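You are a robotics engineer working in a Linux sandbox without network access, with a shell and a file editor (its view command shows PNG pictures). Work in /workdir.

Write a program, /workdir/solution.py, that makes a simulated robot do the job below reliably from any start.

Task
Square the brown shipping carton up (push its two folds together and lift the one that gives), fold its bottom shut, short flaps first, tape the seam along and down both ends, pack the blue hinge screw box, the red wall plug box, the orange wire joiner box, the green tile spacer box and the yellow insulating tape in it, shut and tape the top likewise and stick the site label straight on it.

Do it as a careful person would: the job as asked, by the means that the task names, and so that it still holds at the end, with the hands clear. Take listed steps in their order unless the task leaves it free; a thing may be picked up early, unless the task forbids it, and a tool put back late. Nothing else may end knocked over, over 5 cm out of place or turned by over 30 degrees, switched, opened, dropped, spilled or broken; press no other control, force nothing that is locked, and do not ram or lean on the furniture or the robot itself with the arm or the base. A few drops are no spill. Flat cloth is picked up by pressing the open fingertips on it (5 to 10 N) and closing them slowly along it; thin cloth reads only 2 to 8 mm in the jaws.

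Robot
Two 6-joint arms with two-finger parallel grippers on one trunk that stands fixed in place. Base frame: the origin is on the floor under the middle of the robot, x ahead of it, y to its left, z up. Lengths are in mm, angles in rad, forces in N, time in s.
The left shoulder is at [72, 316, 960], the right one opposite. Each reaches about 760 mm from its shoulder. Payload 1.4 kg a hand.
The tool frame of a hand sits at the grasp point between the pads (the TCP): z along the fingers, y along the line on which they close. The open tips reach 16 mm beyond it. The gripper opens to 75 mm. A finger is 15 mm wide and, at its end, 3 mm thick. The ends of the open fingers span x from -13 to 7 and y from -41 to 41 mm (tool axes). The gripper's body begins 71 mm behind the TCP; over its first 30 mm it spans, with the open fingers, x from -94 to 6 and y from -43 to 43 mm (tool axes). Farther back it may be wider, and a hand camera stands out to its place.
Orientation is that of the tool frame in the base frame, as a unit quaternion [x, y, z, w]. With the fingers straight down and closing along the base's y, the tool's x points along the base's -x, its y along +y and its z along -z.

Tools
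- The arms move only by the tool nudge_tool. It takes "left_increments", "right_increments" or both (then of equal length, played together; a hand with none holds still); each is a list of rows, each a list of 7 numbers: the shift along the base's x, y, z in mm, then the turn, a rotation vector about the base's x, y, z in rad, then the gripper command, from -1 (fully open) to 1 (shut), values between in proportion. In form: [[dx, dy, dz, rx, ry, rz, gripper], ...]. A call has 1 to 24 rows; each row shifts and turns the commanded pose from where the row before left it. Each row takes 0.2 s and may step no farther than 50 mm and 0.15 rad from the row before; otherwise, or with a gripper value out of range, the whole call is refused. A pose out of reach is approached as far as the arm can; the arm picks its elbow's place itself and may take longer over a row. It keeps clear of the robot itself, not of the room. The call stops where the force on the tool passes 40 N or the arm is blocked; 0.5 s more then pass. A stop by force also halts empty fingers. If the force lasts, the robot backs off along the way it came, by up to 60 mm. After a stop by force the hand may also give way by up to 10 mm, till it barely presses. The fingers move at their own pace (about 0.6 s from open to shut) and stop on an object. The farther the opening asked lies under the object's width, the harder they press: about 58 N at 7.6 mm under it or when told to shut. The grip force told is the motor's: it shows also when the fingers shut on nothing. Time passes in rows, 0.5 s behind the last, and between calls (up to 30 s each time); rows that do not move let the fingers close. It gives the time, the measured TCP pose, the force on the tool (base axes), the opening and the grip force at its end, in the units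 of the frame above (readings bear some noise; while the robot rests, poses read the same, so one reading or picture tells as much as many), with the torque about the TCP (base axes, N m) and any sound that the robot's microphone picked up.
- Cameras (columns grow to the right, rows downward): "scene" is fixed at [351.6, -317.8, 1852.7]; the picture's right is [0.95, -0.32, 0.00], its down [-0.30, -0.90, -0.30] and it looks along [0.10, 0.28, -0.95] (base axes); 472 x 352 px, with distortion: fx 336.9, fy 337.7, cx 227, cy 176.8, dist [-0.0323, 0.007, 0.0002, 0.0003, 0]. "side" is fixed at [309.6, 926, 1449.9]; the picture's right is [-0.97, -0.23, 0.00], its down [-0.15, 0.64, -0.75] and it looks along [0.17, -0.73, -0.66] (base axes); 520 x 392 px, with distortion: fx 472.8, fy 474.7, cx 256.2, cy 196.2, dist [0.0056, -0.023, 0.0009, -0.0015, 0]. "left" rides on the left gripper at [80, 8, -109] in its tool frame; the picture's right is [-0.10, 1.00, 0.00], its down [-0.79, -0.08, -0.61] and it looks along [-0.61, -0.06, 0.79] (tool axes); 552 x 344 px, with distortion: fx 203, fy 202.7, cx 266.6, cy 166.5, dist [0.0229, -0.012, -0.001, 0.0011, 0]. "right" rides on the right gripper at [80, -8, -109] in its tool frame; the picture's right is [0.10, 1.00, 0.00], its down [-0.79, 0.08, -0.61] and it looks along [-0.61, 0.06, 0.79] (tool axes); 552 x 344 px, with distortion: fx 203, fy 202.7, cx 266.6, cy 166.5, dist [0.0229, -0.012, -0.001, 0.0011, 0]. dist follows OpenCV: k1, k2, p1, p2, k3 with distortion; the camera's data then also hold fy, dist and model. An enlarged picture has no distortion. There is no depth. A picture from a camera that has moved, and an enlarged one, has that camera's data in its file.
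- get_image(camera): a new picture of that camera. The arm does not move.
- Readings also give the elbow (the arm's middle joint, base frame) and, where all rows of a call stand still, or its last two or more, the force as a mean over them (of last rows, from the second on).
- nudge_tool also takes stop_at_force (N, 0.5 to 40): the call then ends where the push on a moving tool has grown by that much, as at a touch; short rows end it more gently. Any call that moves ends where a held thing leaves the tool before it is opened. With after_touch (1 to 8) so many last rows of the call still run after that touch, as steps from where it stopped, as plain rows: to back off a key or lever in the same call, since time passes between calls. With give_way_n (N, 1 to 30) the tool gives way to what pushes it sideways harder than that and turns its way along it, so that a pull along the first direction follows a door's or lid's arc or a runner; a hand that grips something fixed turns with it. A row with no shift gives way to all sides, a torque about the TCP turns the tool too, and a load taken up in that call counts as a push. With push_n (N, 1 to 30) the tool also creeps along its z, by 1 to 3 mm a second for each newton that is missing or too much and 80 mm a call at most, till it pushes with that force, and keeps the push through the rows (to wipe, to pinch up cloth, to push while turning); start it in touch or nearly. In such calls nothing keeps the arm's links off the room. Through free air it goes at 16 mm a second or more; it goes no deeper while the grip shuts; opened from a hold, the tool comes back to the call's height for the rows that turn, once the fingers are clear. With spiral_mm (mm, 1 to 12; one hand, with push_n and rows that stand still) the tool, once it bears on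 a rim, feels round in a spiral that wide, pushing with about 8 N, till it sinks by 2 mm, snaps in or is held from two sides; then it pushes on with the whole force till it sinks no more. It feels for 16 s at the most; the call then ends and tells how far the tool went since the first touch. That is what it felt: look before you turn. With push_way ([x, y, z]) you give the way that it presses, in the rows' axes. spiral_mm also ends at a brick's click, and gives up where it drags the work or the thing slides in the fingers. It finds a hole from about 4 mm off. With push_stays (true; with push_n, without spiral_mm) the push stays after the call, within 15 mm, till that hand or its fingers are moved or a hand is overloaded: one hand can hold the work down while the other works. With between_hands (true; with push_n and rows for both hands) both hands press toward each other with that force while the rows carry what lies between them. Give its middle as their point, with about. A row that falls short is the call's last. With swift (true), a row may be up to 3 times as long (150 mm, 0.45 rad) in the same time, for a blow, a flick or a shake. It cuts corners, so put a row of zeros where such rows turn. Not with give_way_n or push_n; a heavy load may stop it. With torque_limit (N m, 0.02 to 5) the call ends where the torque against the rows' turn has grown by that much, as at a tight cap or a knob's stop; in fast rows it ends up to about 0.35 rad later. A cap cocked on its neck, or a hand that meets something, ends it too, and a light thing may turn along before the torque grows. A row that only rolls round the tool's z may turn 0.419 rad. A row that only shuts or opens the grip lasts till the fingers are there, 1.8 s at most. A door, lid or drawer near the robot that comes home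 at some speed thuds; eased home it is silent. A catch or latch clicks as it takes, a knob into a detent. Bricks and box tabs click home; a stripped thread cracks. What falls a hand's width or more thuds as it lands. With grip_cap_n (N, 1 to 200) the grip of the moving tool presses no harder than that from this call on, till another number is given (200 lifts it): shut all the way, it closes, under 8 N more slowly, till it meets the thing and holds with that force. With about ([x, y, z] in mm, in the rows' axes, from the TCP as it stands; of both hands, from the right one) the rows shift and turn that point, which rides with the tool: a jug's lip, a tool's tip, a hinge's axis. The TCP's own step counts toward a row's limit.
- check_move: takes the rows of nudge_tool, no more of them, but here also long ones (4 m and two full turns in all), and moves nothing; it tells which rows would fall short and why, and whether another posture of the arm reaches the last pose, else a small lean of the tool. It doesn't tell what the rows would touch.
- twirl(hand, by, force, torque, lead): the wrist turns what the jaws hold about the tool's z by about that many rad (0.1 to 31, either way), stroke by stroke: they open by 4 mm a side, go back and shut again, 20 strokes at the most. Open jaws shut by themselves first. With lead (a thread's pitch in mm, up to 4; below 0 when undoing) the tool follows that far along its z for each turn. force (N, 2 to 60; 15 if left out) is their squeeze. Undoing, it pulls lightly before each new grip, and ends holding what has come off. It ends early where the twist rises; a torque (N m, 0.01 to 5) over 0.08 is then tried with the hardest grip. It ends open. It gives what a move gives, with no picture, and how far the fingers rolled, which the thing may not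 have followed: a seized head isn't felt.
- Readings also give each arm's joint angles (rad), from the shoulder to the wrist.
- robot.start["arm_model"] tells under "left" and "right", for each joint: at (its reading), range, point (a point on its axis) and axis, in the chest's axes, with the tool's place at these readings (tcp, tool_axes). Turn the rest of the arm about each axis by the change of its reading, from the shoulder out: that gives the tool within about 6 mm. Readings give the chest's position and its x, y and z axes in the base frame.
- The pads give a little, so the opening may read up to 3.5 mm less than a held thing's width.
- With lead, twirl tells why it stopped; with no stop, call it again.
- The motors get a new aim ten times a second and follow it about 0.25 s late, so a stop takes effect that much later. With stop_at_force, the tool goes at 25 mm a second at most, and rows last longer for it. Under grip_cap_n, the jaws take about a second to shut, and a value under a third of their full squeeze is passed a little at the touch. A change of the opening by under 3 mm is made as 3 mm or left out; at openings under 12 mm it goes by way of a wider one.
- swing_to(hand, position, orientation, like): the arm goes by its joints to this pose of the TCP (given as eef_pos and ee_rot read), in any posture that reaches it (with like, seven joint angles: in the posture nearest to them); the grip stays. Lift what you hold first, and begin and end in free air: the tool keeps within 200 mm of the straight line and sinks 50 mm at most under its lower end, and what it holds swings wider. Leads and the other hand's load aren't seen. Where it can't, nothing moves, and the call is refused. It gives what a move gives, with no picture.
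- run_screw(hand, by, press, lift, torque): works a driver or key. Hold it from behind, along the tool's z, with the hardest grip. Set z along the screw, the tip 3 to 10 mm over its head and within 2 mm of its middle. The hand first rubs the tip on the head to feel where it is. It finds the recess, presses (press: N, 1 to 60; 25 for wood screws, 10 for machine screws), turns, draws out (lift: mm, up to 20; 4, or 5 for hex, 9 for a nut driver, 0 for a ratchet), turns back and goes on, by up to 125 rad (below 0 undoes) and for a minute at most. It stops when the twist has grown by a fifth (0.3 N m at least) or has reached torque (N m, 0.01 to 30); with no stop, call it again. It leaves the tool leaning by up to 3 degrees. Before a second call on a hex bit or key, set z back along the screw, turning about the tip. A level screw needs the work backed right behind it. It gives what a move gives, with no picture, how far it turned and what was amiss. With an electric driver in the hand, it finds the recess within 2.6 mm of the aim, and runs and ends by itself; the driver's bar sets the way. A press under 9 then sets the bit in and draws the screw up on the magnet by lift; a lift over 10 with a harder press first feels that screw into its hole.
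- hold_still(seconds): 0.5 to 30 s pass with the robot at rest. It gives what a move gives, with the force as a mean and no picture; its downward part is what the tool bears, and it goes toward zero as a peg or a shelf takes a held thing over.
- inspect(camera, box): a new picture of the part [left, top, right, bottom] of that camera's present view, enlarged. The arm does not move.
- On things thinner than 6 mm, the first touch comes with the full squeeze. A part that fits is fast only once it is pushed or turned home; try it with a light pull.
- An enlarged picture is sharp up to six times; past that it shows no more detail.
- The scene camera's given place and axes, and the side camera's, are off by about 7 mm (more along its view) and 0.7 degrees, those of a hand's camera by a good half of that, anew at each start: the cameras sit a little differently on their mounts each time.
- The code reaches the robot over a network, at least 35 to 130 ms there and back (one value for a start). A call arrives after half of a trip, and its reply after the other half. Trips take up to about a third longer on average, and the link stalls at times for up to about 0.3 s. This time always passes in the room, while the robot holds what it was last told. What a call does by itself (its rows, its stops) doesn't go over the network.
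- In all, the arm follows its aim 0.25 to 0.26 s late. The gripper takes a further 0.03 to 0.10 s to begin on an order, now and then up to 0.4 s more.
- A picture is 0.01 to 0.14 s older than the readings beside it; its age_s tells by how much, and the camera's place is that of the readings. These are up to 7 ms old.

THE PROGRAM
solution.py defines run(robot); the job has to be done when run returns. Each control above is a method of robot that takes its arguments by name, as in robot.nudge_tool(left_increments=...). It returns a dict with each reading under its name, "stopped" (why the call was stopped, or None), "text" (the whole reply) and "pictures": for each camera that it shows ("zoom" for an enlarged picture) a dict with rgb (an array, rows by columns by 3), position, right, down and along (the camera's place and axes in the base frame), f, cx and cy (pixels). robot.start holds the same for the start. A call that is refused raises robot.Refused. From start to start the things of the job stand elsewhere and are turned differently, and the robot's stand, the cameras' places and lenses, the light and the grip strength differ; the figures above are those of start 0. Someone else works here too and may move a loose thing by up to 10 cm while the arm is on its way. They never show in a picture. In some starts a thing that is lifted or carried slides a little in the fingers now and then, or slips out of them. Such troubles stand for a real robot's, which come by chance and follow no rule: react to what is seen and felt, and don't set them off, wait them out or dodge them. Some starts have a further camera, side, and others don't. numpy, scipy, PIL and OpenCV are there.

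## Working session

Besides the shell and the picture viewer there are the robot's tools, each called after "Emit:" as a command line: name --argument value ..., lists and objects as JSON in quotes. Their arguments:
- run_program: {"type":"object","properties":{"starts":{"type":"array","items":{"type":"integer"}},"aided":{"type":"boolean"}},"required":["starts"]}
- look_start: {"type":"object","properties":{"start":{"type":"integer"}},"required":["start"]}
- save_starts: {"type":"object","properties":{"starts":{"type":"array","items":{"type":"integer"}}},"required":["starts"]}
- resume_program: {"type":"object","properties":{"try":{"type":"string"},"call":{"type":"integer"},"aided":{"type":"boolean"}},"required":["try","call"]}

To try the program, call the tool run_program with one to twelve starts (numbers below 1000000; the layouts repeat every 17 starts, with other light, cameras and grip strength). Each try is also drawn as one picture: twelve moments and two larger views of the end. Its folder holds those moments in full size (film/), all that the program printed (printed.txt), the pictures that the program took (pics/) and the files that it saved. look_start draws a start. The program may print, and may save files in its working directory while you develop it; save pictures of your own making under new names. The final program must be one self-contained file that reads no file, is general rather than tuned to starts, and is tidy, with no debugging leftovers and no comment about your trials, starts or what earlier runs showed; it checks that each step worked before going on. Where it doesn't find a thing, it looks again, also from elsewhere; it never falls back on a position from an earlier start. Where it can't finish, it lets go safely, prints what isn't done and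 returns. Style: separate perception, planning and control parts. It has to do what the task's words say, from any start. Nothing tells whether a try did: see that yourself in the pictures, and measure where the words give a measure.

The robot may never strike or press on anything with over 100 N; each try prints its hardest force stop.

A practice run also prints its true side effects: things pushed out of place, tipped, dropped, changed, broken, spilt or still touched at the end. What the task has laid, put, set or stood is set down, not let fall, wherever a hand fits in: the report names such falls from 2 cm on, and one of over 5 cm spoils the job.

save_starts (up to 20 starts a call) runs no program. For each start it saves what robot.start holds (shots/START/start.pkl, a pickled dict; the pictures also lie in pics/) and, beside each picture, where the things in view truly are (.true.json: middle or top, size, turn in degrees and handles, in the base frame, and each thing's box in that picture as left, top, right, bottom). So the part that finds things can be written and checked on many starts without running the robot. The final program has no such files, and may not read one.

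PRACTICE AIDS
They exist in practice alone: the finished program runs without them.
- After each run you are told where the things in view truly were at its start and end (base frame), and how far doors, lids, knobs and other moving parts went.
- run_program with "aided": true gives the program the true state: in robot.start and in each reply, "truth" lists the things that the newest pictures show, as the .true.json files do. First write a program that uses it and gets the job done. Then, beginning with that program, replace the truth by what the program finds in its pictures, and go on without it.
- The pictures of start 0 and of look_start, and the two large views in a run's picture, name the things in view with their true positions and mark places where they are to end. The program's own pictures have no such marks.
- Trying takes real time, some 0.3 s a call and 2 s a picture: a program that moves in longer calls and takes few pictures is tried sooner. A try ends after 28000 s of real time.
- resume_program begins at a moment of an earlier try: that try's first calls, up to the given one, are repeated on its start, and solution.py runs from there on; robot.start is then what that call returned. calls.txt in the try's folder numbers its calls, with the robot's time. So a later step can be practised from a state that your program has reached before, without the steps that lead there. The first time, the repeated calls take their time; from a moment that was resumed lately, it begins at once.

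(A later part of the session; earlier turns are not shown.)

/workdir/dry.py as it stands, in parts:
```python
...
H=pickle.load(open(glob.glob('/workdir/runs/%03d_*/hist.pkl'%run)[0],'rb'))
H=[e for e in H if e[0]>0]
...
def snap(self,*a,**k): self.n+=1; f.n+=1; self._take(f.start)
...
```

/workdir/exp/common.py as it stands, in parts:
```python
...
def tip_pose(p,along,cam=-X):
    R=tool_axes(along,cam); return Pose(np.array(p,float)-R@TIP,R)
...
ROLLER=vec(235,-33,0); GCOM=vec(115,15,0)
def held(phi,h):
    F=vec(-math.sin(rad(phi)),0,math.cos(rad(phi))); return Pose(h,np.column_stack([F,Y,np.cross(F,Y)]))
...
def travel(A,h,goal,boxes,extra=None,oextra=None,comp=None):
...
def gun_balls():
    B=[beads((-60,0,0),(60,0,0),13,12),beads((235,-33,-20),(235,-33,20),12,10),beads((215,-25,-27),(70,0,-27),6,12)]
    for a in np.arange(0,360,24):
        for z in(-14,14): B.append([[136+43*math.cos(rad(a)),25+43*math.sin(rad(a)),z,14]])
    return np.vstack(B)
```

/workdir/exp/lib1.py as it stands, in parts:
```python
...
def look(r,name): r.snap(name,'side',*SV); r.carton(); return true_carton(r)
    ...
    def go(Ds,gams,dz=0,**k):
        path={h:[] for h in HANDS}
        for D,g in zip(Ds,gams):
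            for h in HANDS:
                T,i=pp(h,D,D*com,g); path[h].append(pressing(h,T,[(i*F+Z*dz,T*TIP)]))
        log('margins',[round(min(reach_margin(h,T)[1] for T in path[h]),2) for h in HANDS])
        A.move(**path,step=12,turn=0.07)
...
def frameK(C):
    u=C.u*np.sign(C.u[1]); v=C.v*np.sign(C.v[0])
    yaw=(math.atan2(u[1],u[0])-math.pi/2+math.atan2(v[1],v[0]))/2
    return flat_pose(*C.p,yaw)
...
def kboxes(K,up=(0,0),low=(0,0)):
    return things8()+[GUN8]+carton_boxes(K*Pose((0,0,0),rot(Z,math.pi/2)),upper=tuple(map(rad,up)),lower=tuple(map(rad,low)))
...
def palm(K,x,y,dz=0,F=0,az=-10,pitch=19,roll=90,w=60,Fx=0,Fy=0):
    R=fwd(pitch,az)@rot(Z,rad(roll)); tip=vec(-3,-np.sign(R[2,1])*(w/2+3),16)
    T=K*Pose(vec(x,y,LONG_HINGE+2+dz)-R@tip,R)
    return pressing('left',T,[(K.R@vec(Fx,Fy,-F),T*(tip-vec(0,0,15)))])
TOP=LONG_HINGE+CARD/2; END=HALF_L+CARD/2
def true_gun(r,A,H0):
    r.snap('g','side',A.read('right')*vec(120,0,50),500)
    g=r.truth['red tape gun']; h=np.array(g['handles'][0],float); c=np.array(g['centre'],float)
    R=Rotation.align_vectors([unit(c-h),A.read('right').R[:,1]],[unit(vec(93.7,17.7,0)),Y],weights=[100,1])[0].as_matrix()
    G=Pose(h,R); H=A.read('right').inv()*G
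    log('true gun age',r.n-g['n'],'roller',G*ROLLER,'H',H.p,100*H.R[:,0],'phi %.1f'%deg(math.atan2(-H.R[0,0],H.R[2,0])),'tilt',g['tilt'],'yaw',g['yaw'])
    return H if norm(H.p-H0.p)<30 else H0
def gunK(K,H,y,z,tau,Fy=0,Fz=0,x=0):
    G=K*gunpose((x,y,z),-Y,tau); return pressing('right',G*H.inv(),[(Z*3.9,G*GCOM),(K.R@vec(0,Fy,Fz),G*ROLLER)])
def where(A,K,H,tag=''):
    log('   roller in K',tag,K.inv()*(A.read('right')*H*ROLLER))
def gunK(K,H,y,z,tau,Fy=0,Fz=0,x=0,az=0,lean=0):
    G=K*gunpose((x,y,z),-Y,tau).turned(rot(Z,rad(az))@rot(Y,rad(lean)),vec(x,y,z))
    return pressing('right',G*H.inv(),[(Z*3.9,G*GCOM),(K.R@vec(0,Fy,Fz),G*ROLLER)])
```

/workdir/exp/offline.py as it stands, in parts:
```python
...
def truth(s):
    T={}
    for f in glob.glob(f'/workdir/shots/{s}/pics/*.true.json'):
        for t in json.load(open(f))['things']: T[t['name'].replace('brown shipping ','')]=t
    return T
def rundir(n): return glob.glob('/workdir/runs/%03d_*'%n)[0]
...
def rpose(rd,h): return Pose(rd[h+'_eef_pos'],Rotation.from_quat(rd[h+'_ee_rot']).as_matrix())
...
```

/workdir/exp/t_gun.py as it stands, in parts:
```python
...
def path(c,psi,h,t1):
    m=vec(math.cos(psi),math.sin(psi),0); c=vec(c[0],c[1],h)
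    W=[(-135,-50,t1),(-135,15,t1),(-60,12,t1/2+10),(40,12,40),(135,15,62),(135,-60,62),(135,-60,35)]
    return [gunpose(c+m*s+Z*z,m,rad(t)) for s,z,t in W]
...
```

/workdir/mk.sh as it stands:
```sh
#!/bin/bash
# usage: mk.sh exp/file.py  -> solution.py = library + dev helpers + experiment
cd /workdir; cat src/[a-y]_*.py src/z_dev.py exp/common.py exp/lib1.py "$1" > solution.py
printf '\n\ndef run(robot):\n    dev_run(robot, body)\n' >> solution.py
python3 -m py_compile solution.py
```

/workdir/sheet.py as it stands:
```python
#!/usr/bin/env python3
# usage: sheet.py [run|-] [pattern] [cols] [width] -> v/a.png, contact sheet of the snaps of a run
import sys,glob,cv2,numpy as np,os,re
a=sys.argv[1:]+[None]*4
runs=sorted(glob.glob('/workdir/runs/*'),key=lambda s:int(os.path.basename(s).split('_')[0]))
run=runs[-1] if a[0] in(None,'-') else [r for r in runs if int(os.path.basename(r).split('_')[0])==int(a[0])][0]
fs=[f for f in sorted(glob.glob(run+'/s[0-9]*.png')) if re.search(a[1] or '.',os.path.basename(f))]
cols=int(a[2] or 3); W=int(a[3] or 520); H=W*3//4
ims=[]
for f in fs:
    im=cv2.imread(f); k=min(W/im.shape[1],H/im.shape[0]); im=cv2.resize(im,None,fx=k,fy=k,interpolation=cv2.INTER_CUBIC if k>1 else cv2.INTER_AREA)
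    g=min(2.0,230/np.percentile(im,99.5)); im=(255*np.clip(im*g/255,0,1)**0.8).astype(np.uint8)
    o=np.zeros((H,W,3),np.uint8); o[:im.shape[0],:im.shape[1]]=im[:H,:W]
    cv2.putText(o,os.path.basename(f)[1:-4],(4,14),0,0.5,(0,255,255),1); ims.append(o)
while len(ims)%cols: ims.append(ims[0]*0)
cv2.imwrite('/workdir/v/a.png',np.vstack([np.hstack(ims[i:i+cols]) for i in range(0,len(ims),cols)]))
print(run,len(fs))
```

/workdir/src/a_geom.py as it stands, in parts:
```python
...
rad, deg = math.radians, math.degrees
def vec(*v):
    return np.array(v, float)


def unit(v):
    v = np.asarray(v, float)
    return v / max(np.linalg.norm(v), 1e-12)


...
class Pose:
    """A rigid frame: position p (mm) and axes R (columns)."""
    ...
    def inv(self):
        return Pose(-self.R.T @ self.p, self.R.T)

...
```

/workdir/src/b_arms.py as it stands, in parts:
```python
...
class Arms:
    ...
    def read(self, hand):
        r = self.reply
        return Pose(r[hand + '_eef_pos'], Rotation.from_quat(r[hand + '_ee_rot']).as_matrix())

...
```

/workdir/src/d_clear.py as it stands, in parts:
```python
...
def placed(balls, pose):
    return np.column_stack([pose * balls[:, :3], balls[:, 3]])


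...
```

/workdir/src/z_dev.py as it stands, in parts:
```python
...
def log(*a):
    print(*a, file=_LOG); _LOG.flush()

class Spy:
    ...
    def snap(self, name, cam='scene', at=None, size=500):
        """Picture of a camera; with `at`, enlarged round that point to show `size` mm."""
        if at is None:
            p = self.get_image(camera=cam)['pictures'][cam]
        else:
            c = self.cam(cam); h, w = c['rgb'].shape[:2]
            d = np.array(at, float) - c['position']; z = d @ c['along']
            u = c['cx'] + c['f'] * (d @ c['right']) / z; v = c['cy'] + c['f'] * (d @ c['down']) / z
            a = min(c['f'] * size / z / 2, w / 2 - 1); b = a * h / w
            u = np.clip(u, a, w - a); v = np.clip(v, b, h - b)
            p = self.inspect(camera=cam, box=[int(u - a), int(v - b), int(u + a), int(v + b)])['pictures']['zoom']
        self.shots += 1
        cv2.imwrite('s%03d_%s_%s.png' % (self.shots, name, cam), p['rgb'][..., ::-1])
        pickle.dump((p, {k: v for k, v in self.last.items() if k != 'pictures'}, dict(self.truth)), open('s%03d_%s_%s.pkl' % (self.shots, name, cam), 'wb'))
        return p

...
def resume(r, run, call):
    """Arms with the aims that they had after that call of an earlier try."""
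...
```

View /workdir/v/a.png

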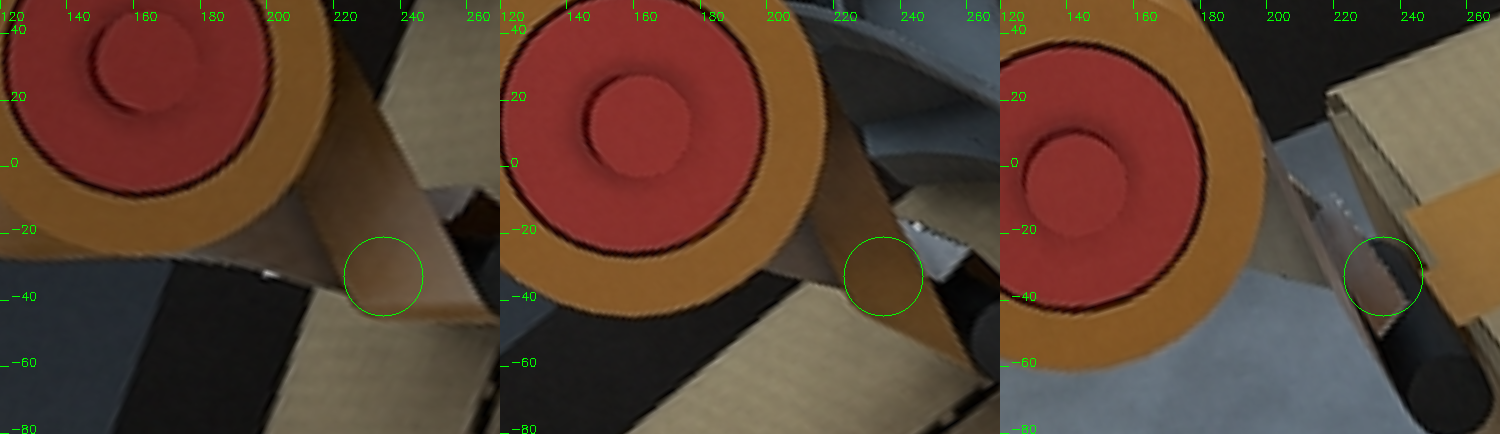

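```bash
cd /workdir; cat > /tmp/w.py <<'E'
import sys; sys.path.insert(0,'/workdir')
exec(open('/workdir/exp/offline.py').read())
exec(open('/workdir/exp/common.py').read())
fs=sorted(glob.glob(rundir(49)+'/s[0-9]*.pkl'))
for f in fs:
    p,l,t=pickle.load(open(f,'rb'))
    g=t['red tape gun']; h=np.array(g['handles'][0],float); c=np.array(g['centre'],float); T=rpose(l,'right')
    R=Rotation.align_vectors([unit(c-h),T.R[:,1]],[unit(vec(93.7,17.7,0)),Y],weights=[100,1])[0].as_matrix()
    G=Pose(h,R); C=np.array(t['carton']['centre'])+vec(86.75,-2,0); H=T.inv()*G
    print(f[-22:-9].ljust(14),'tau %.1f'%deg(math.atan2(R[1,0],-R[2,0])),'lean %.1f'%deg(math.asin(R[0,0])),'yaw',g['yaw'],'roller',G*ROLLER-C,'in hand',H*ROLLER,H.p,'F',np.array(l['right_wrist_force']))
E
python3 /tmp/w.py
```

```text
start8/s001_a  tau 20.0 lean -0.1 yaw 90.0 roller [ -3.7 -36.6  72.9] in hand [253.6 -58.5  96.9] [34.  -5.7 24. ] F [-2.2 -1.2 -7.5]
start8/s002_g  tau 20.0 lean -0.1 yaw 90.0 roller [ -3.7 -36.6  72.9] in hand [253.6 -58.5  96.9] [34.  -5.7 24. ] F [-2.2 -1.2 -7.5]
start8/s003_g  tau 50.3 lean 0.4 yaw 89.0 roller [ 3.5 23.9 81.6] in hand [251.4 -60.3  99. ] [ 31.6 -11.8  23.9] F [ 2.4  0.8 -1.4]
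t8/s004_press  tau 49.8 lean -0.7 yaw 90.0 roller [-4.1 27.2 64.2] in hand [251.2 -54.3  98.3] [30.1 -9.1 24.6] F [-0.7 -0.2  5. ]
rt8/s005_roll  tau 56.3 lean -1.5 yaw 91.0 roller [-10.7 -99.9  63.2] in hand [253.1 -45.3  97.4] [31.3 -4.7 23.5] F [-0.5  1.   0.9]
start8/s006_g  tau 56.3 lean -1.5 yaw 91.0 roller [-10.7 -99.9  63.2] in hand [253.1 -45.3  97.4] [31.3 -4.7 23.5] F [-0.5  1.   0.9]
art8/s007_leg  tau 66.5 lean 1.1 yaw 89.0 roller [  -0.4 -135.8   35.9] in hand [244.5 -49.  105.5] [26.2 -6.9 22.7] F [-0.9 -6.2 -4.1]
start8/s008_g  tau 66.5 lean 1.1 yaw 89.0 roller [  -0.4 -135.8   35.9] in hand [244.5 -49.  105.5] [26.2 -6.9 22.7] F [-0.9 -6.2 -4.1]
t8/s009_cut50  tau 49.5 lean 1.1 yaw 89.0 roller [   3.  -145.7  -12.7] in hand [250.4 -51.5 101.3] [30.7 -8.1 23. ] F [ 0.7  0.5 -5.9]
t8/s010_cut40  tau 39.1 lean -0.1 yaw 90.0 roller [  -0.7 -147.5  -15.3] in hand [252.7 -53.5  97.3] [31.9 -8.9 22.9] F [-0.2  0.3 -5.2]
t8/s011_cut30  tau 28.4 lean 0.4 yaw 89.0 roller [   2.2 -153.4  -14.4] in hand [253.8 -55.5  96.8] [32.9 -9.1 23.5] F [ 0.5 -0.4 -4.2]
t8/s012_cut22  tau 19.2 lean 1.6 yaw 85.0 roller [   8.1 -162.1   -6.7] in hand [254.  -58.3  97.4] [33.9 -8.8 23.5] F [-1.1 -2.3 -4. ]
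rt8/s013_away  tau 28.8 lean 0.5 yaw 89.0 roller [  -0.1 -201.6   97.2] in hand [253.2 -53.5  96.2] [32.4 -8.3 22.1] F [-1.7  0.3 -6.3]
start8/s014_g  tau 7.1 lean -4.1 yaw 119.0 roller [ -2.7 137.7 -17.2] in hand [258.3 -64.   95.4] [38.6 -6.9 26. ] F [ 2.4  3.9 -2.1]
t8/s015_lleg1  tau 12.0 lean -4.1 yaw 110.0 roller [ -5.9 142.1  -5.5] in hand [257.6 -61.   96.6] [38.  -6.2 25.3] F [ 3.3  5.7 -1.3]
t8/s016_lleg6  tau 12.8 lean -4.2 yaw 108.0 roller [ -7.3 143.2  -5.2] in hand [257.2 -50.7  98.3] [36.7 -2.6 25. ] F [ 0.1  5.4 -4.4]
start8/s017_g  tau 12.8 lean -4.2 yaw 108.0 roller [ -7.3 143.2  -5.2] in hand [257.2 -50.7  98.3] [36.7 -2.6 25. ] F [ 0.1  5.4 -4.4]
art8/s018_lup  tau 12.2 lean -3.7 yaw 104.0 roller [ -5.5 138.7  22.5] in hand [255.3 -47.4 105.3] [36.1 -1.5 26.6] F [-0.1  3.9 -7.6]
start8/s019_g  tau 24.6 lean -5.8 yaw 103.0 roller [  6.  106.9  70.4] in hand [254.4 -60.4 106.1] [36.9 -8.7 26.5] F [ 3.2  2.8 -1.2]
8/s020_lpress  tau 24.1 lean -7.7 yaw 108.0 roller [ -3.5 101.5  64.3] in hand [249.3 -56.5 106.9] [31.7 -8.4 25.6] F [-2.1 -1.   0.5]
t8/s021_lroll  tau 24.9 lean -8.8 yaw 110.0 roller [-10.   25.6  64.8] in hand [250.4 -52.9 105. ] [32.  -6.4 24.6] F [2.  2.1 3.3]
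8/s022_lcut10  tau 9.5 lean -3.6 yaw 109.0 roller [-3.8 18.8 69.9] in hand [252.  -58.6 105.1] [34.3 -7.  26.2] F [-1.7 -2.  -6.5]
8/s023_lcut-5  tau -5.4 lean 1.3 yaw -72.0 roller [-1.5 21.7 69.3] in hand [251.  -57.1 107.1] [34.  -3.2 27.7] F [-1.5 -3.3 -8. ]
rt8/s024_away  tau 36.9 lean 0.3 yaw 89.0 roller [  -2.2 -150.3  144.2] in hand [249.9 -50.2 107. ] [31.5 -8.2 24.4] F [ 1.6  0.  -2.8]
art8/s025_sc_  tau 36.9 lean 0.3 yaw 89.0 roller [  -2.2 -150.3  144.2] in hand [249.9 -50.2 107. ] [31.5 -8.2 24.4] F [ 1.6  0.  -2.8]
```

```bash
cd /workdir; python3 - <<'E'
s=open('exp/lib1.py').read()
s=s.replace("log('true gun age',r.n-g['n'],'roller',G*ROLLER,'H',H.p,100*H.R[:,0],'phi %.1f'%deg(math.atan2(-H.R[0,0],H.R[2,0])),'tilt',g['tilt'],'yaw',g['yaw'])",
"log('true gun age',r.n-g['n'],'roller',G*ROLLER-(r.truth['carton']['centre']+vec(86.75,-2,0)),'in hand',H*ROLLER,H.p,'phi %.1f'%deg(math.atan2(-H.R[0,0],H.R[2,0])),'tau %.1f'%deg(math.atan2(R[1,0],-R[2,0])),'tilt',g['tilt'],'yaw',g['yaw'])")
open('exp/lib1.py','w').write(s)
E
cat > exp/h4.py <<'E'
def body(r):
    A=resume(r,49,232)
    K=frameK(look(r,'a')); H=true_gun(r,A,held(-72,(36.3,-2.4,22.1)))
    def g(steps,tag,step=12,x=3,pic=None,**k):
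        A.go('right',[gunK(K,H,*s,x=x,**k) for s in steps],step=step); where(A,K,H,tag)
        if pic is not None: true_gun(r,A,H)
    for az in (10,5,0):
        k=dict(az=az,lean=-4)
        g([(END+18,TOP-50,10)],'left az%d'%az,pic=1,**k)
        for F in (3,6): g([(END+12,TOP-50,9,-F,0)],'lleg%g'%F,pic=1,**k)
        r.snap('hand','left')
    g([(END+12,TOP-19,9,-6,0)],'lup',step=8,pic=100,**k)
    g([(END+20,TOP-19,12),(END+18,TOP+20,20),(108,TOP+22,25)],'ledge',az=10); H=true_gun(r,A,H)
    g([(108,TOP+12,25,0,-6.5)],'lpress',pic=70,az=10); r.snap('hand','left')
    g([(20,TOP+12,25,0,-6.5)],'lroll',pic=50,az=10); r.snap('hand','left')
    g([(20,TOP+45,25),(-190,TOP+60,25)],'away',step=25,pic=0)
    A.go('left',[palm(K,-42,-55,F=3,az=-15),palm(K,-42,-55,dz=40,az=-15)],step=20)
    travel(A,'left',tip_pose(K*vec(0,END+90,TOP),vec(0.3,-0.3,-1),vec(-0.3,1,0)),kboxes(K,(90,90)),oextra=placed(gun_balls(),H)); r.snap('hand','left')
E
./mk.sh exp/h4.py; ./dry.py 49 232
```

```text
#239 r 0.51 arms gap 12 trunk 35
#246 r 0.42 arms gap 14 trunk 35
#256 r -0.12 !!! at [ 421.   61. 1133.] q [ 61.  50.  14.  79. 155.  37.] arms gap 12 trunk 35
#263 r 0.95 arms gap 13 trunk 35
dry done at 270 t 365
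```

Emit:
resume_program --try "049_start8" --call 232 --aided true

```text
start 8: the program ran to its end; ended at 373 s after 39 calls; force stops 0; side effects: px gun is still touched; picture: runs/050_start8/film.png
truly, at the start (base frame, mm): brown shipping carton middle [470.0, 0.0, 742.0], turned -90.0 degrees; blue hinge screw box middle [334.0, 324.0, 759.0], turned 128.0 degrees; brown shipping carton inside top [425.0, 0.0, 828.0], turned -90.0 degrees; red wall plug box middle [338.0, 191.0, 760.0], turned 36.0 degrees; orange wire joiner box middle [647.0, 234.0, 758.0], turned 154.0 degrees; green tile spacer box middle [455.0, 246.0, 757.0], turned -9.0 degrees; yellow insulating tape middle [480.0, 332.0, 749.0], turned 23.0 degrees; site label middle [390.0, -515.0, 815.0], turned -90.0 degrees; brown shipping carton back bottom flap middle [376.0, -170.0, 752.0], turned to 0.0 degrees (shut 90.0, open 0.0); brown shipping carton front bottom flap middle [376.0, 0.0, 742.0], turned to 0.0 degrees (shut 90.0, open 0.0); brown shipping carton back wall middle [470.0, -170.0, 752.0], turned to 178.0 degrees (shut 90.0, open 0.0); brown shipping carton left bottom flap middle [380.0, 35.0, 749.0], turned to 0.0 degrees (shut 90.0, open 0.0); brown shipping carton left wall middle [470.0, 35.0, 749.0], turned to 2.0 degrees (shut 90.0, open 0.0); brown shipping carton back top flap middle [564.0, -170.0, 752.0], turned to 0.0 degrees (shut 90.0, open 0.0); brown shipping carton right top flap middle [560.0, -205.0, 745.0], turned to -0.0 degrees (shut 90.0, open 0.0); brown shipping carton left top flap middle [560.0, 35.0, 749.0], turned to 0.0 degrees (shut 90.0, open 0.0)
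truly, at the end (base frame, mm): brown shipping carton middle [355.0, -22.0, 876.0], turned -90.0 degrees; blue hinge screw box middle [334.0, 324.0, 759.0], turned 128.0 degrees; brown shipping carton inside top [442.0, -22.0, 921.0], turned -90.0 degrees; red wall plug box middle [337.0, 193.0, 760.0], turned 35.0 degrees; orange wire joiner box middle [647.0, 234.0, 758.0], turned 154.0 degrees; green tile spacer box middle [455.0, 246.0, 757.0], turned -9.0 degrees; yellow insulating tape middle [480.0, 332.0, 749.0], turned 23.0 degrees; site label middle [390.0, -515.0, 815.0], turned -90.0 degrees; brown shipping carton left wall middle [442.0, 96.0, 876.0], turned to 87.7 degrees (shut 90.0, open 0.0); brown shipping carton left bottom flap middle [440.0, 53.0, 923.0], turned to 89.9 degrees (shut 90.0, open 0.0); red tape gun middle [439.0, -227.0, 1141.0], turned 88.0 degrees; brown shipping carton left top flap middle [442.0, 96.0, 787.0], turned to -0.0 degrees (shut 90.0, open 0.0); brown shipping carton front bottom flap middle [399.0, -22.0, 927.0], turned to 90.2 degrees (shut 90.0, open 0.0); brown shipping carton back bottom flap middle [486.0, -29.0, 927.0], turned to 90.2 degrees (shut 90.0, open 0.0); brown shipping carton back wall middle [529.0, -28.0, 876.0], turned to 92.3 degrees (shut 90.0, open 0.0); brown shipping carton front top flap middle [355.0, -22.0, 783.0], turned to -0.9 degrees (shut 90.0, open 0.0)
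truly, parts that move: brown shipping carton back bottom flap turns from 90 (shut) to 0 (open) degrees: 0 at the start, 0 to 90.3 on the way, 90.2 at the end; brown shipping carton front bottom flap turns from 90 (shut) to 0 (open) degrees: 0 at the start, 0 to 90.2 on the way, 90.2 at the end; brown shipping carton back wall turns from 90 (shut) to 0 (open) degrees: 178 at the start, 92.2 to 178 on the way, 92.3 at the end; brown shipping carton left bottom flap turns from 90 (shut) to 0 (open) degrees: 0 at the start, 0 to 90 on the way, 89.9 at the end; brown shipping carton left wall turns from 90 (shut) to 0 (open) degrees: 2 at the start, 2 to 87.8 on the way, 87.7 at the end; brown shipping carton back top flap turns from 90 (shut) to 0 (open) degrees: 0 at the start, 0 to 2 on the way, 2 at the end; brown shipping carton right top flap turns from 90 (shut) to 0 (open) degrees: -0 at the start, -0 to -0 on the way, -0 at the end; brown shipping carton left top flap turns from 90 (shut) to 0 (open) degrees: 0 at the start, 0 to 0 on the way, -0 at the end
```

```bash
cd /workdir; ./lg | grep -v CARTON | cut -c1-260 | sed 's/nudge L .* R /R /'; ./sheet.py - 'hand' 3 552
```

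```text
TRUE carton shear -2 [441. -23.2 876.2] x [1.8 100. 0.3] z [-0.1 0.3 -100. ] n 8 res 2.3
true gun age 0 roller [-3.7 137.7 -17.2] in hand [257.4 -64.1 95.1] [37.7 -7. 25.7] phi -72.5 tau 7.1 tilt 92 yaw 120.0
 #236 t337 R [417.1 100.9 1152.4] F[2.5 4. -1.6] w21.8
 roller in K left az10 [0.5 139.5 -3.8]
true gun age 0 roller [7.4 137.1 -3.7] in hand [256.1 -65.9 98.5] [37.3 -8.4 26.6] phi -71.8 tau 9.9 tilt 86 yaw 77.0
 #238 t338 R [416.4 97.7 1151.9] F[0.5 3.9 -2.5] w21.8
 roller in K lleg3 [0.8 130.4 -4.5]
true gun age 0 roller [4.7 134.6 -2.8] in hand [256.7 -58.8 96.9] [37.1 -3.7 25.8] phi -72.0 tau 9.3 tilt 86 yaw 75.0
 #240 t340 R [415.8 95.7 1152.3] F[1.2 7.3 -2.3] w21.9
 roller in K lleg6 [0.3 123.5 -4.2]
true gun age 0 roller [3.7 135. -0.8] in hand [256.4 -51.3 97.6] [35.9 -1.6 25.4] phi -71.9 tau 9.6 tilt 86 yaw 75.0
 #243 t342 R [414.9 102.5 1157.6] F[1. 1.9 -2.2] w21.8
 roller in K left az5 [1.1 141.8 1.7]
true gun age 0 roller [7.6 142.8 2.6] in hand [256.4 -62.1 98.6] [36.9 -7. 27.2] phi -72.0 tau 10.9 tilt 85 yaw 70.0
 #245 t344 R [415.8 97.9 1156.5] F[2.6 6.7 -1.5] w21.8
 roller in K lleg3 [1.2 128. 0.2]
true gun age 0 roller [8. 135. 1.5] in hand [257. -56.2 99.7] [37.8 -3.7 25.8] phi -71.4 tau 9.7 tilt 85 yaw 68.0
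 #247 t345 R [414.9 96.8 1154.2] F[1.4 9.6 -2.1] w21.9 heard: rip
 roller in K lleg6 [1.4 122.4 -2.1]
true gun age 0 roller [6.9 135. 1.5] in hand [256.2 -50.1 98.8] [36. -1.4 25.2] phi -71.5 tau 9.7 tilt 85 yaw 66.0
 #250 t347 R [414.4 105.7 1157.8] F[0.5 -1.4 -5.6] w21.8
 roller in K left az0 [0.7 143.9 1.9]
true gun age 0 roller [9.3 143.1 2.6] in hand [255.6 -63.7 100.3] [37. -7.1 27.4] phi -71.5 tau 10.5 tilt 85 yaw 65.0
 #252 t349 R [414.3 100.8 1156.7] F[1.3 4.8 -2.6] w21.8
 roller in K lleg3 [0.5 127. 0.4]
true gun age 0 roller [7.8 133.6 3.4] in hand [255.3 -55.8 99.2] [36.2 -2.6 25.2] phi -71.3 tau 8.9 tilt 85 yaw 61.0
 #254 t351 R [414.1 99.6 1154.7] F[0. 2.9 -5.9] w21.9
 roller in K lleg6 [-0.2 121.1 -1.7]
true gun age 0 roller [7.7 134.4 2.5] in hand [255.5 -49. 99.8] [35.5 -0.5 25.2] phi -71.3 tau 9.1 tilt 85 yaw 60.0
 #257 t353 R [414.6 99.2 1182.9] F[-2.3 0.6 -8.3] w21.9 heard: rip
 roller in K lup [-0.3 119.6 26.4]
true gun age 0 roller [6.6 133.6 31.4] in hand [255. -48.2 98.8] [35.2 0.2 23.7] phi -71.1 tau 8.9 tilt 85 yaw 61.0
 #259 t357 R [446.2 -1.6 1214.5] F[1.8 2.6 -1.5] w21.8
 roller in K ledge [-1.1 104.6 69.1]
true gun age 0 roller [1.7 106.3 70.4] in hand [257.5 -61.2 96.1] [37.6 -7.8 24.4] phi -71.9 tau 24.9 tilt 90 yaw 100.0
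 #261 t360 R [444.1 -0.9 1205.6] F[-0.2 -0.2 3.7] w21.8 heard: rip
 roller in K lpress [-5.8 102.8 59.7]
true gun age 0 roller [0.8 100.9 64.5] in hand [252.1 -60. 97.6] [32.3 -7.8 25. ] phi -71.7 tau 24.1 tilt 91 yaw 101.0
 #264 t362 R [444.4 -82.4 1203.2] F[1.3 2.2 3.1] w21.8 heard: rip, rip
 roller in K lroll [-4.9 25.5 58.7]
true gun age 0 roller [-2.6 28.5 64.5] in hand [253.9 -55. 97.2] [33.8 -5.8 23.5] phi -71.5 tau 25.8 tilt 91 yaw 101.0
 #267 t366 R [425.3 -298.9 1254. ] F[-1.1 0.1 -6.2] w21.8 heard: snap
 roller in K away [-1.7 -192.6 109. ]
true gun age 0 roller [-0.3 -184.7 116.4] in hand [254.7 -49.7 99.1] [33.8 -7.3 23.5] phi -71.1 tau 27.5 tilt 90 yaw 88.0
 #269 t369 R [425.3 -299.1 1254.1] F[-0.3 0.2 -4.7] w21.8
 travel left clear 36 -> 73 margin 0.71
 #270 t373 R [425.3 -299.1 1254.3] F[-0.8 0.1 -4.3] w21.8
/workdir/runs/050_start8 6
```

View /workdir/v/a.png

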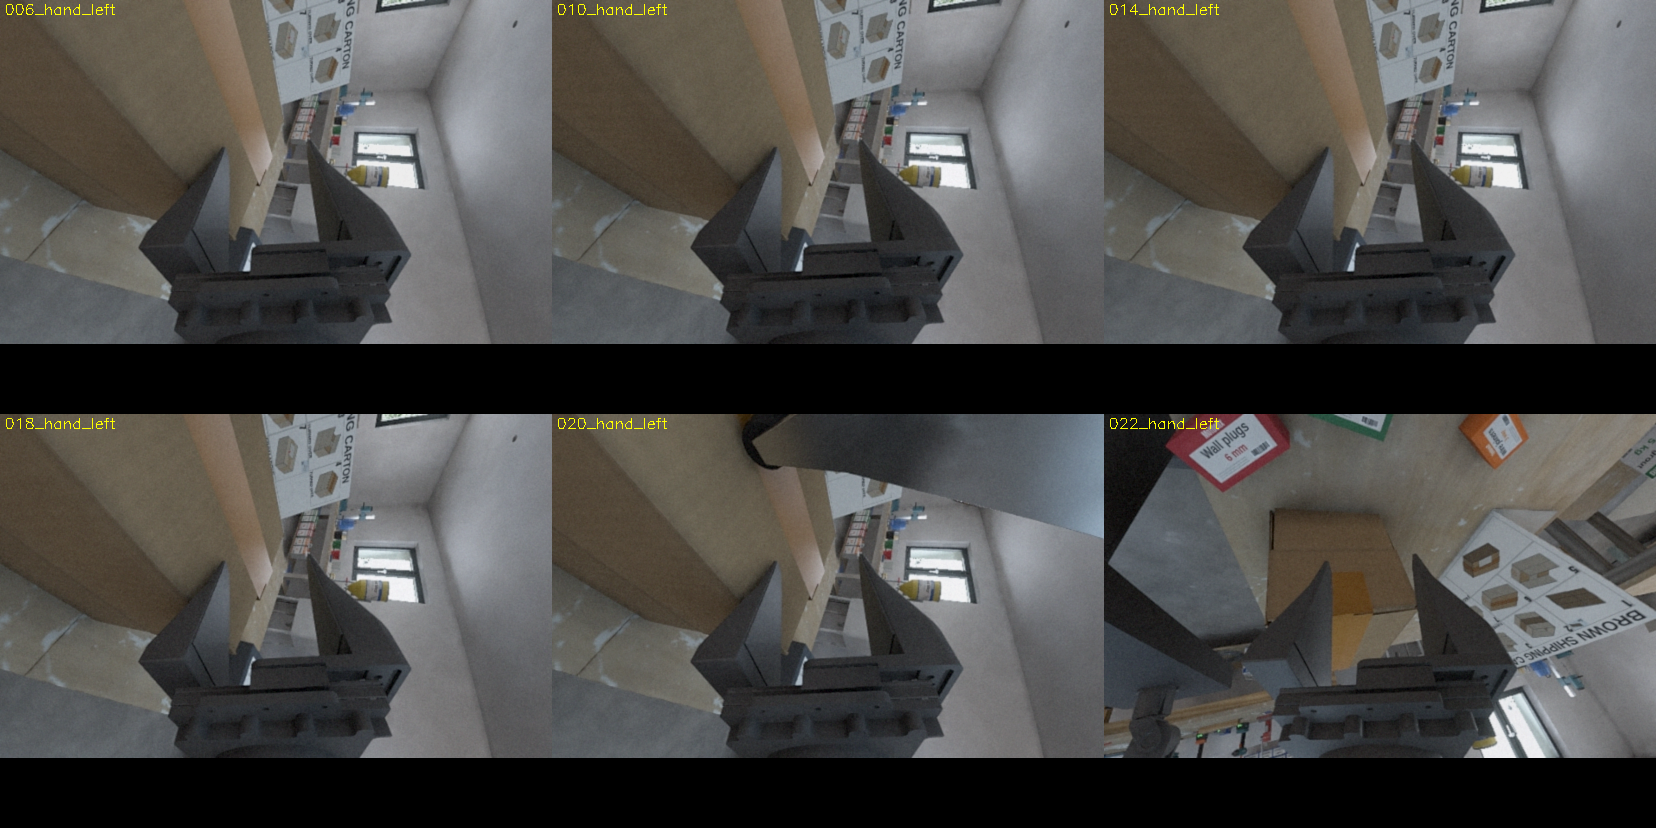

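```bash
cd /workdir; cat > exp/h4.py <<'E'
def body(r):
    A=resume(r,49,232)
    K=frameK(look(r,'a')); H=true_gun(r,A,held(-72,(36.3,-2.4,22.1)))
    def g(steps,tag,step=12,x=3,pic=None,**k):
        A.go('right',[gunK(K,H,*s,x=x,**k) for s in steps],step=step); where(A,K,H,tag)
        if pic is not None: true_gun(r,A,H)
    A.go('left',palm(K,-42,-55,F=22,az=-15,Fy=4))
    k=dict(az=15,lean=-4)
    g([(END+25,TOP-56,10)],'left',**k)
    for F in (4,6,7,8,9): g([(END+12,TOP-56,8,-F,0)],'lleg%g'%F,pic=1 if F in(7,9) else None,**k)
    k=dict(az=8,lean=-4)
    g([(END+12,TOP-56,8,-9,0)],'az8',pic=1,**k)
    for z in (46,36,26,18): g([(END+12,TOP-z,8,-9,0)],'lup%d'%z,step=8,pic=1,**k)
    g([(END+20,TOP-19,12),(END+18,TOP+20,20),(108,TOP+22,25)],'ledge',az=10); H=true_gun(r,A,H)
    g([(112,TOP+12,25,0,-7.5)],'lpress',pic=70,az=10)
    g([(20,TOP+12,25,0,-7.5)],'lroll',pic=50,az=10)
    g([(20,TOP+45,25),(-190,TOP+60,25)],'away',step=25,pic=0)
    A.go('left',[palm(K,-42,-55,F=3,az=-15),palm(K,-42,-55,dz=40,az=-15)],step=20)
    travel(A,'left',tip_pose(K*vec(0,END+90,TOP+30),vec(0.1,0.1,-1),vec(-0.3,1,0)),kboxes(K,(90,90)),oextra=placed(gun_balls(),H)); r.snap('hand','left',K*vec(0,END,0),260)
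E
./mk.sh exp/h4.py; ./dry.py 49 232; sed -i "s/c = self.cam(cam); h, w/c = self.cam(cam) if cam in ('scene', 'side') else self.get_image(camera=cam)['pictures'][cam]; h, w/" src/z_dev.py; ./mk.sh exp/h4.py
```

```text
#238 r 0.59 arms gap 10 trunk 36
#239 r 0.57 arms gap 9 trunk 36
#241 r 0.54 arms gap 11 trunk 36
#244 r 0.38 arms gap 8 trunk 36
#263 l -0.29 !!! at [ 462.  149. 1080.] q [ 31.  48.  14. 105. 110. -31.] arms gap 284 trunk 51
dry done at 264 t 364
```

Emit:
resume_program --try "049_start8" --call 232 --aided true

```text
start 8: the program ran to its end; ended at 371 s after 34 calls; force stops 0; side effects: px gun is still touched; picture: runs/051_start8/film.png
truly, at the start (base frame, mm): brown shipping carton middle [470.0, 0.0, 742.0], turned -90.0 degrees; blue hinge screw box middle [334.0, 324.0, 759.0], turned 128.0 degrees; brown shipping carton inside top [425.0, 0.0, 828.0], turned -90.0 degrees; red wall plug box middle [338.0, 191.0, 760.0], turned 36.0 degrees; orange wire joiner box middle [647.0, 234.0, 758.0], turned 154.0 degrees; green tile spacer box middle [455.0, 246.0, 757.0], turned -9.0 degrees; yellow insulating tape middle [480.0, 332.0, 749.0], turned 23.0 degrees; site label middle [390.0, -515.0, 815.0], turned -90.0 degrees; brown shipping carton back bottom flap middle [376.0, -170.0, 752.0], turned to 0.0 degrees (shut 90.0, open 0.0); brown shipping carton front bottom flap middle [376.0, 0.0, 742.0], turned to 0.0 degrees (shut 90.0, open 0.0); brown shipping carton back wall middle [470.0, -170.0, 752.0], turned to 178.0 degrees (shut 90.0, open 0.0); brown shipping carton left bottom flap middle [380.0, 35.0, 749.0], turned to 0.0 degrees (shut 90.0, open 0.0); brown shipping carton left wall middle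 [470.0, 35.0, 749.0], turned to 2.0 degrees (shut 90.0, open 0.0); brown shipping carton back top flap middle [564.0, -170.0, 752.0], turned to 0.0 degrees (shut 90.0, open 0.0); brown shipping carton right top flap middle [560.0, -205.0, 745.0], turned to -0.0 degrees (shut 90.0, open 0.0); brown shipping carton left top flap middle [560.0, 35.0, 749.0], turned to 0.0 degrees (shut 90.0, open 0.0)
truly, at the end (base frame, mm): brown shipping carton middle [354.0, -23.0, 876.0], turned -90.0 degrees; blue hinge screw box middle [334.0, 324.0, 759.0], turned 128.0 degrees; brown shipping carton inside top [441.0, -22.0, 921.0], turned -90.0 degrees; red wall plug box middle [337.0, 193.0, 760.0], turned 35.0 degrees; orange wire joiner box middle [647.0, 234.0, 758.0], turned 154.0 degrees; green tile spacer box middle [455.0, 246.0, 757.0], turned -9.0 degrees; yellow insulating tape middle [480.0, 332.0, 749.0], turned 23.0 degrees; site label middle [390.0, -515.0, 815.0], turned -90.0 degrees; brown shipping carton left wall middle [440.0, 96.0, 876.0], turned to 87.7 degrees (shut 90.0, open 0.0); brown shipping carton left bottom flap middle [439.0, 53.0, 923.0], turned to 90.0 degrees (shut 90.0, open 0.0); red tape gun middle [443.0, -227.0, 1143.0], turned 83.0 degrees; brown shipping carton left top flap middle [440.0, 96.0, 787.0], turned to -0.0 degrees (shut 90.0, open 0.0); brown shipping carton front bottom flap middle [397.0, -23.0, 927.0], turned to 90.2 degrees (shut 90.0, open 0.0); brown shipping carton back bottom flap middle [485.0, -29.0, 927.0], turned to 90.2 degrees (shut 90.0, open 0.0); brown shipping carton back wall middle [528.0, -28.0, 876.0], turned to 92.3 degrees (shut 90.0, open 0.0); brown shipping carton right bottom flap middle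 [443.0, -104.0, 923.0], turned to 90.0 degrees (shut 90.0, open 0.0)
truly, parts that move: brown shipping carton back bottom flap turns from 90 (shut) to 0 (open) degrees: 0 at the start, 0 to 90.2 on the way, 90.2 at the end; brown shipping carton front bottom flap turns from 90 (shut) to 0 (open) degrees: 0 at the start, 0 to 90.2 on the way, 90.2 at the end; brown shipping carton back wall turns from 90 (shut) to 0 (open) degrees: 178 at the start, 92.2 to 178 on the way, 92.3 at the end; brown shipping carton left bottom flap turns from 90 (shut) to 0 (open) degrees: 0 at the start, 0 to 90 on the way, 90 at the end; brown shipping carton left wall turns from 90 (shut) to 0 (open) degrees: 2 at the start, 2 to 87.7 on the way, 87.7 at the end; brown shipping carton back top flap turns from 90 (shut) to 0 (open) degrees: 0 at the start, 0 to 0 on the way, 0 at the end; brown shipping carton right top flap turns from 90 (shut) to 0 (open) degrees: -0 at the start, -0 to -0 on the way, -0 at the end; brown shipping carton left top flap turns from 90 (shut) to 0 (open) degrees: 0 at the start, 0 to 0 on the way, -0 at the end
```

```bash
cd /workdir; ./lg | grep -v CARTON | cut -c1-260 | sed 's/nudge L .* R /R /'; ./sheet.py - 'hand' 1 700
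```

```text
TRUE carton shear -2 [441. -23.2 876.2] x [1.8 100. 0.3] z [-0.1 0.3 -100. ] n 8 res 2.3
true gun age 0 roller [-3.7 137.7 -17.2] in hand [257.4 -64.1 95.1] [37.7 -7. 25.7] phi -72.5 tau 7.1 tilt 92 yaw 120.0
 #236 t337 R [434. 110.8 1140.5] F[1.2 0.7 -2.7] w21.8
 #237 t338 R [419.5 104.9 1147.5] F[2.1 4.4 -0.5] w21.8
 roller in K left [0.3 145.3 -8.8]
 #238 t339 R [417.9 99.8 1143.6] F[1.3 5.7 -4.7] w21.8
 roller in K lleg4 [0.9 128.8 -13. ]
 #239 t340 R [417.1 99. 1142.5] F[-1.2 4.3 -6.3] w21.9
 roller in K lleg6 [-0.2 124.8 -14.2]
 #240 t341 R [415.8 98.7 1142.6] F[1.7 10. -2.6] w22.0
 roller in K lleg7 [0.3 120.8 -13.9]
true gun age 0 roller [4.3 138. -10.7] in hand [256.3 -46.4 100.9] [36. -0.6 25.5] phi -71.1 tau 9.2 tilt 85 yaw 75.0
 #242 t342 R [415.7 97.8 1142.4] F[1.2 12.9 -3. ] w22.1
 roller in K lleg8 [0.1 118.5 -14.1]
 #243 t343 R [415.6 96.5 1141.4] F[1.2 10.8 -3.1] w22.2
 roller in K lleg9 [-0.4 114.4 -15.1]
true gun age 0 roller [3.3 136.9 -10.7] in hand [255.3 -41.2 102.8] [34.8 1.3 26. ] phi -70.8 tau 9.2 tilt 85 yaw 75.0
 #245 t345 R [414.5 95.4 1140.2] F[0.4 6.9 -4.7] w22.9
 roller in K az8 [-3.1 104. -16.2]
true gun age 0 roller [6.5 135.2 -10.4] in hand [253.9 -32.4 106.6] [33.6 2.3 25.5] phi -69.8 tau 9.7 tilt 84 yaw 66.0
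 #247 t346 R [415.1 95.9 1149.8] F[-1.1 5.9 -6.4] w22.9
 roller in K lup46 [-2.5 103.5 -6.5]
true gun age 0 roller [7.2 133.1 -0.5] in hand [253.3 -34.1 106.3] [33.1 2.9 25.8] phi -69.9 tau 8.9 tilt 85 yaw 66.0
 #249 t347 R [415.2 95.4 1161.6] F[-1.7 4.7 -7.3] w22.9 heard: rip
 roller in K lup36 [-2.4 103. 5.3]
true gun age 0 roller [8.8 133.8 10.7] in hand [253.5 -33.1 108.1] [34.3 3.4 25.1] phi -69.2 tau 9.1 tilt 85 yaw 66.0
 #251 t348 R [415.5 95.5 1167.9] F[-0.3 6.4 -6.8] w22.9 heard: rip
 roller in K lup26 [-2.1 103.1 11.6]
true gun age 0 roller [7.3 136.2 16.6] in hand [254.8 -30.7 106.9] [34.4 3.2 25.8] phi -69.8 tau 9.7 tilt 85 yaw 66.0
 #253 t350 R [415.1 94.7 1178.9] F[-0.6 6.1 -6.9] w22.9
 roller in K lup18 [-1.7 102.9 22.6]
true gun age 0 roller [8.7 133. 28.7] in hand [253.1 -33.6 107.2] [33.7 4.1 25. ] phi -69.5 tau 8.9 tilt 84 yaw 66.0
 #255 t354 R [443.5 0.1 1213.7] F[2.1 0.4 -1.6] w21.8 heard: rip
 roller in K ledge [-3.3 104.8 67.9]
true gun age 0 roller [7.5 106.2 68.7] in hand [254.2 -62.9 104.3] [36.9 -8.5 25.8] phi -70.1 tau 24.6 tilt 88 yaw 95.0
 #257 t357 R [443.2 0.2 1205.2] F[-0.9 -1. 1.8] w21.8 heard: rip
 roller in K lpress [-4.8 101.1 58.2]
true gun age 0 roller [0. 102.9 64.9] in hand [248.4 -57.7 106.3] [30.9 -8.3 25.3] phi -69.6 tau 24.6 tilt 90 yaw 99.0
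 #259 t359 R [443.4 -83.8 1202.9] F[1. 0.4 3. ] w21.8 heard: rip, rip
 roller in K lroll [-6.5 21.6 57.3]
true gun age 0 roller [-6.9 27.4 64.7] in hand [251.2 -53.5 104.2] [32.8 -5.2 24.8] phi -70.0 tau 25.8 tilt 91 yaw 102.0
 #261 t363 R [423.9 -299.3 1255.2] F[0.4 0. -6. ] w21.8 heard: snap
 roller in K away [-2.6 -193. 110. ]
true gun age 0 roller [6.9 -184.9 118.6] in hand [246.6 -50.3 117.2] [32.1 -6.8 25.6] phi -66.9 tau 27.5 tilt 88 yaw 83.0
 #263 t366 R [424. -299.6 1255.4] F[-0.2 -0.5 -4.9] w21.8
 travel left clear 37 -> 65 margin 0.15
 #264 t371 R [424. -299.6 1255.6] F[0.1 -0.4 -5.7] w21.8
/workdir/runs/051_start8 1
```

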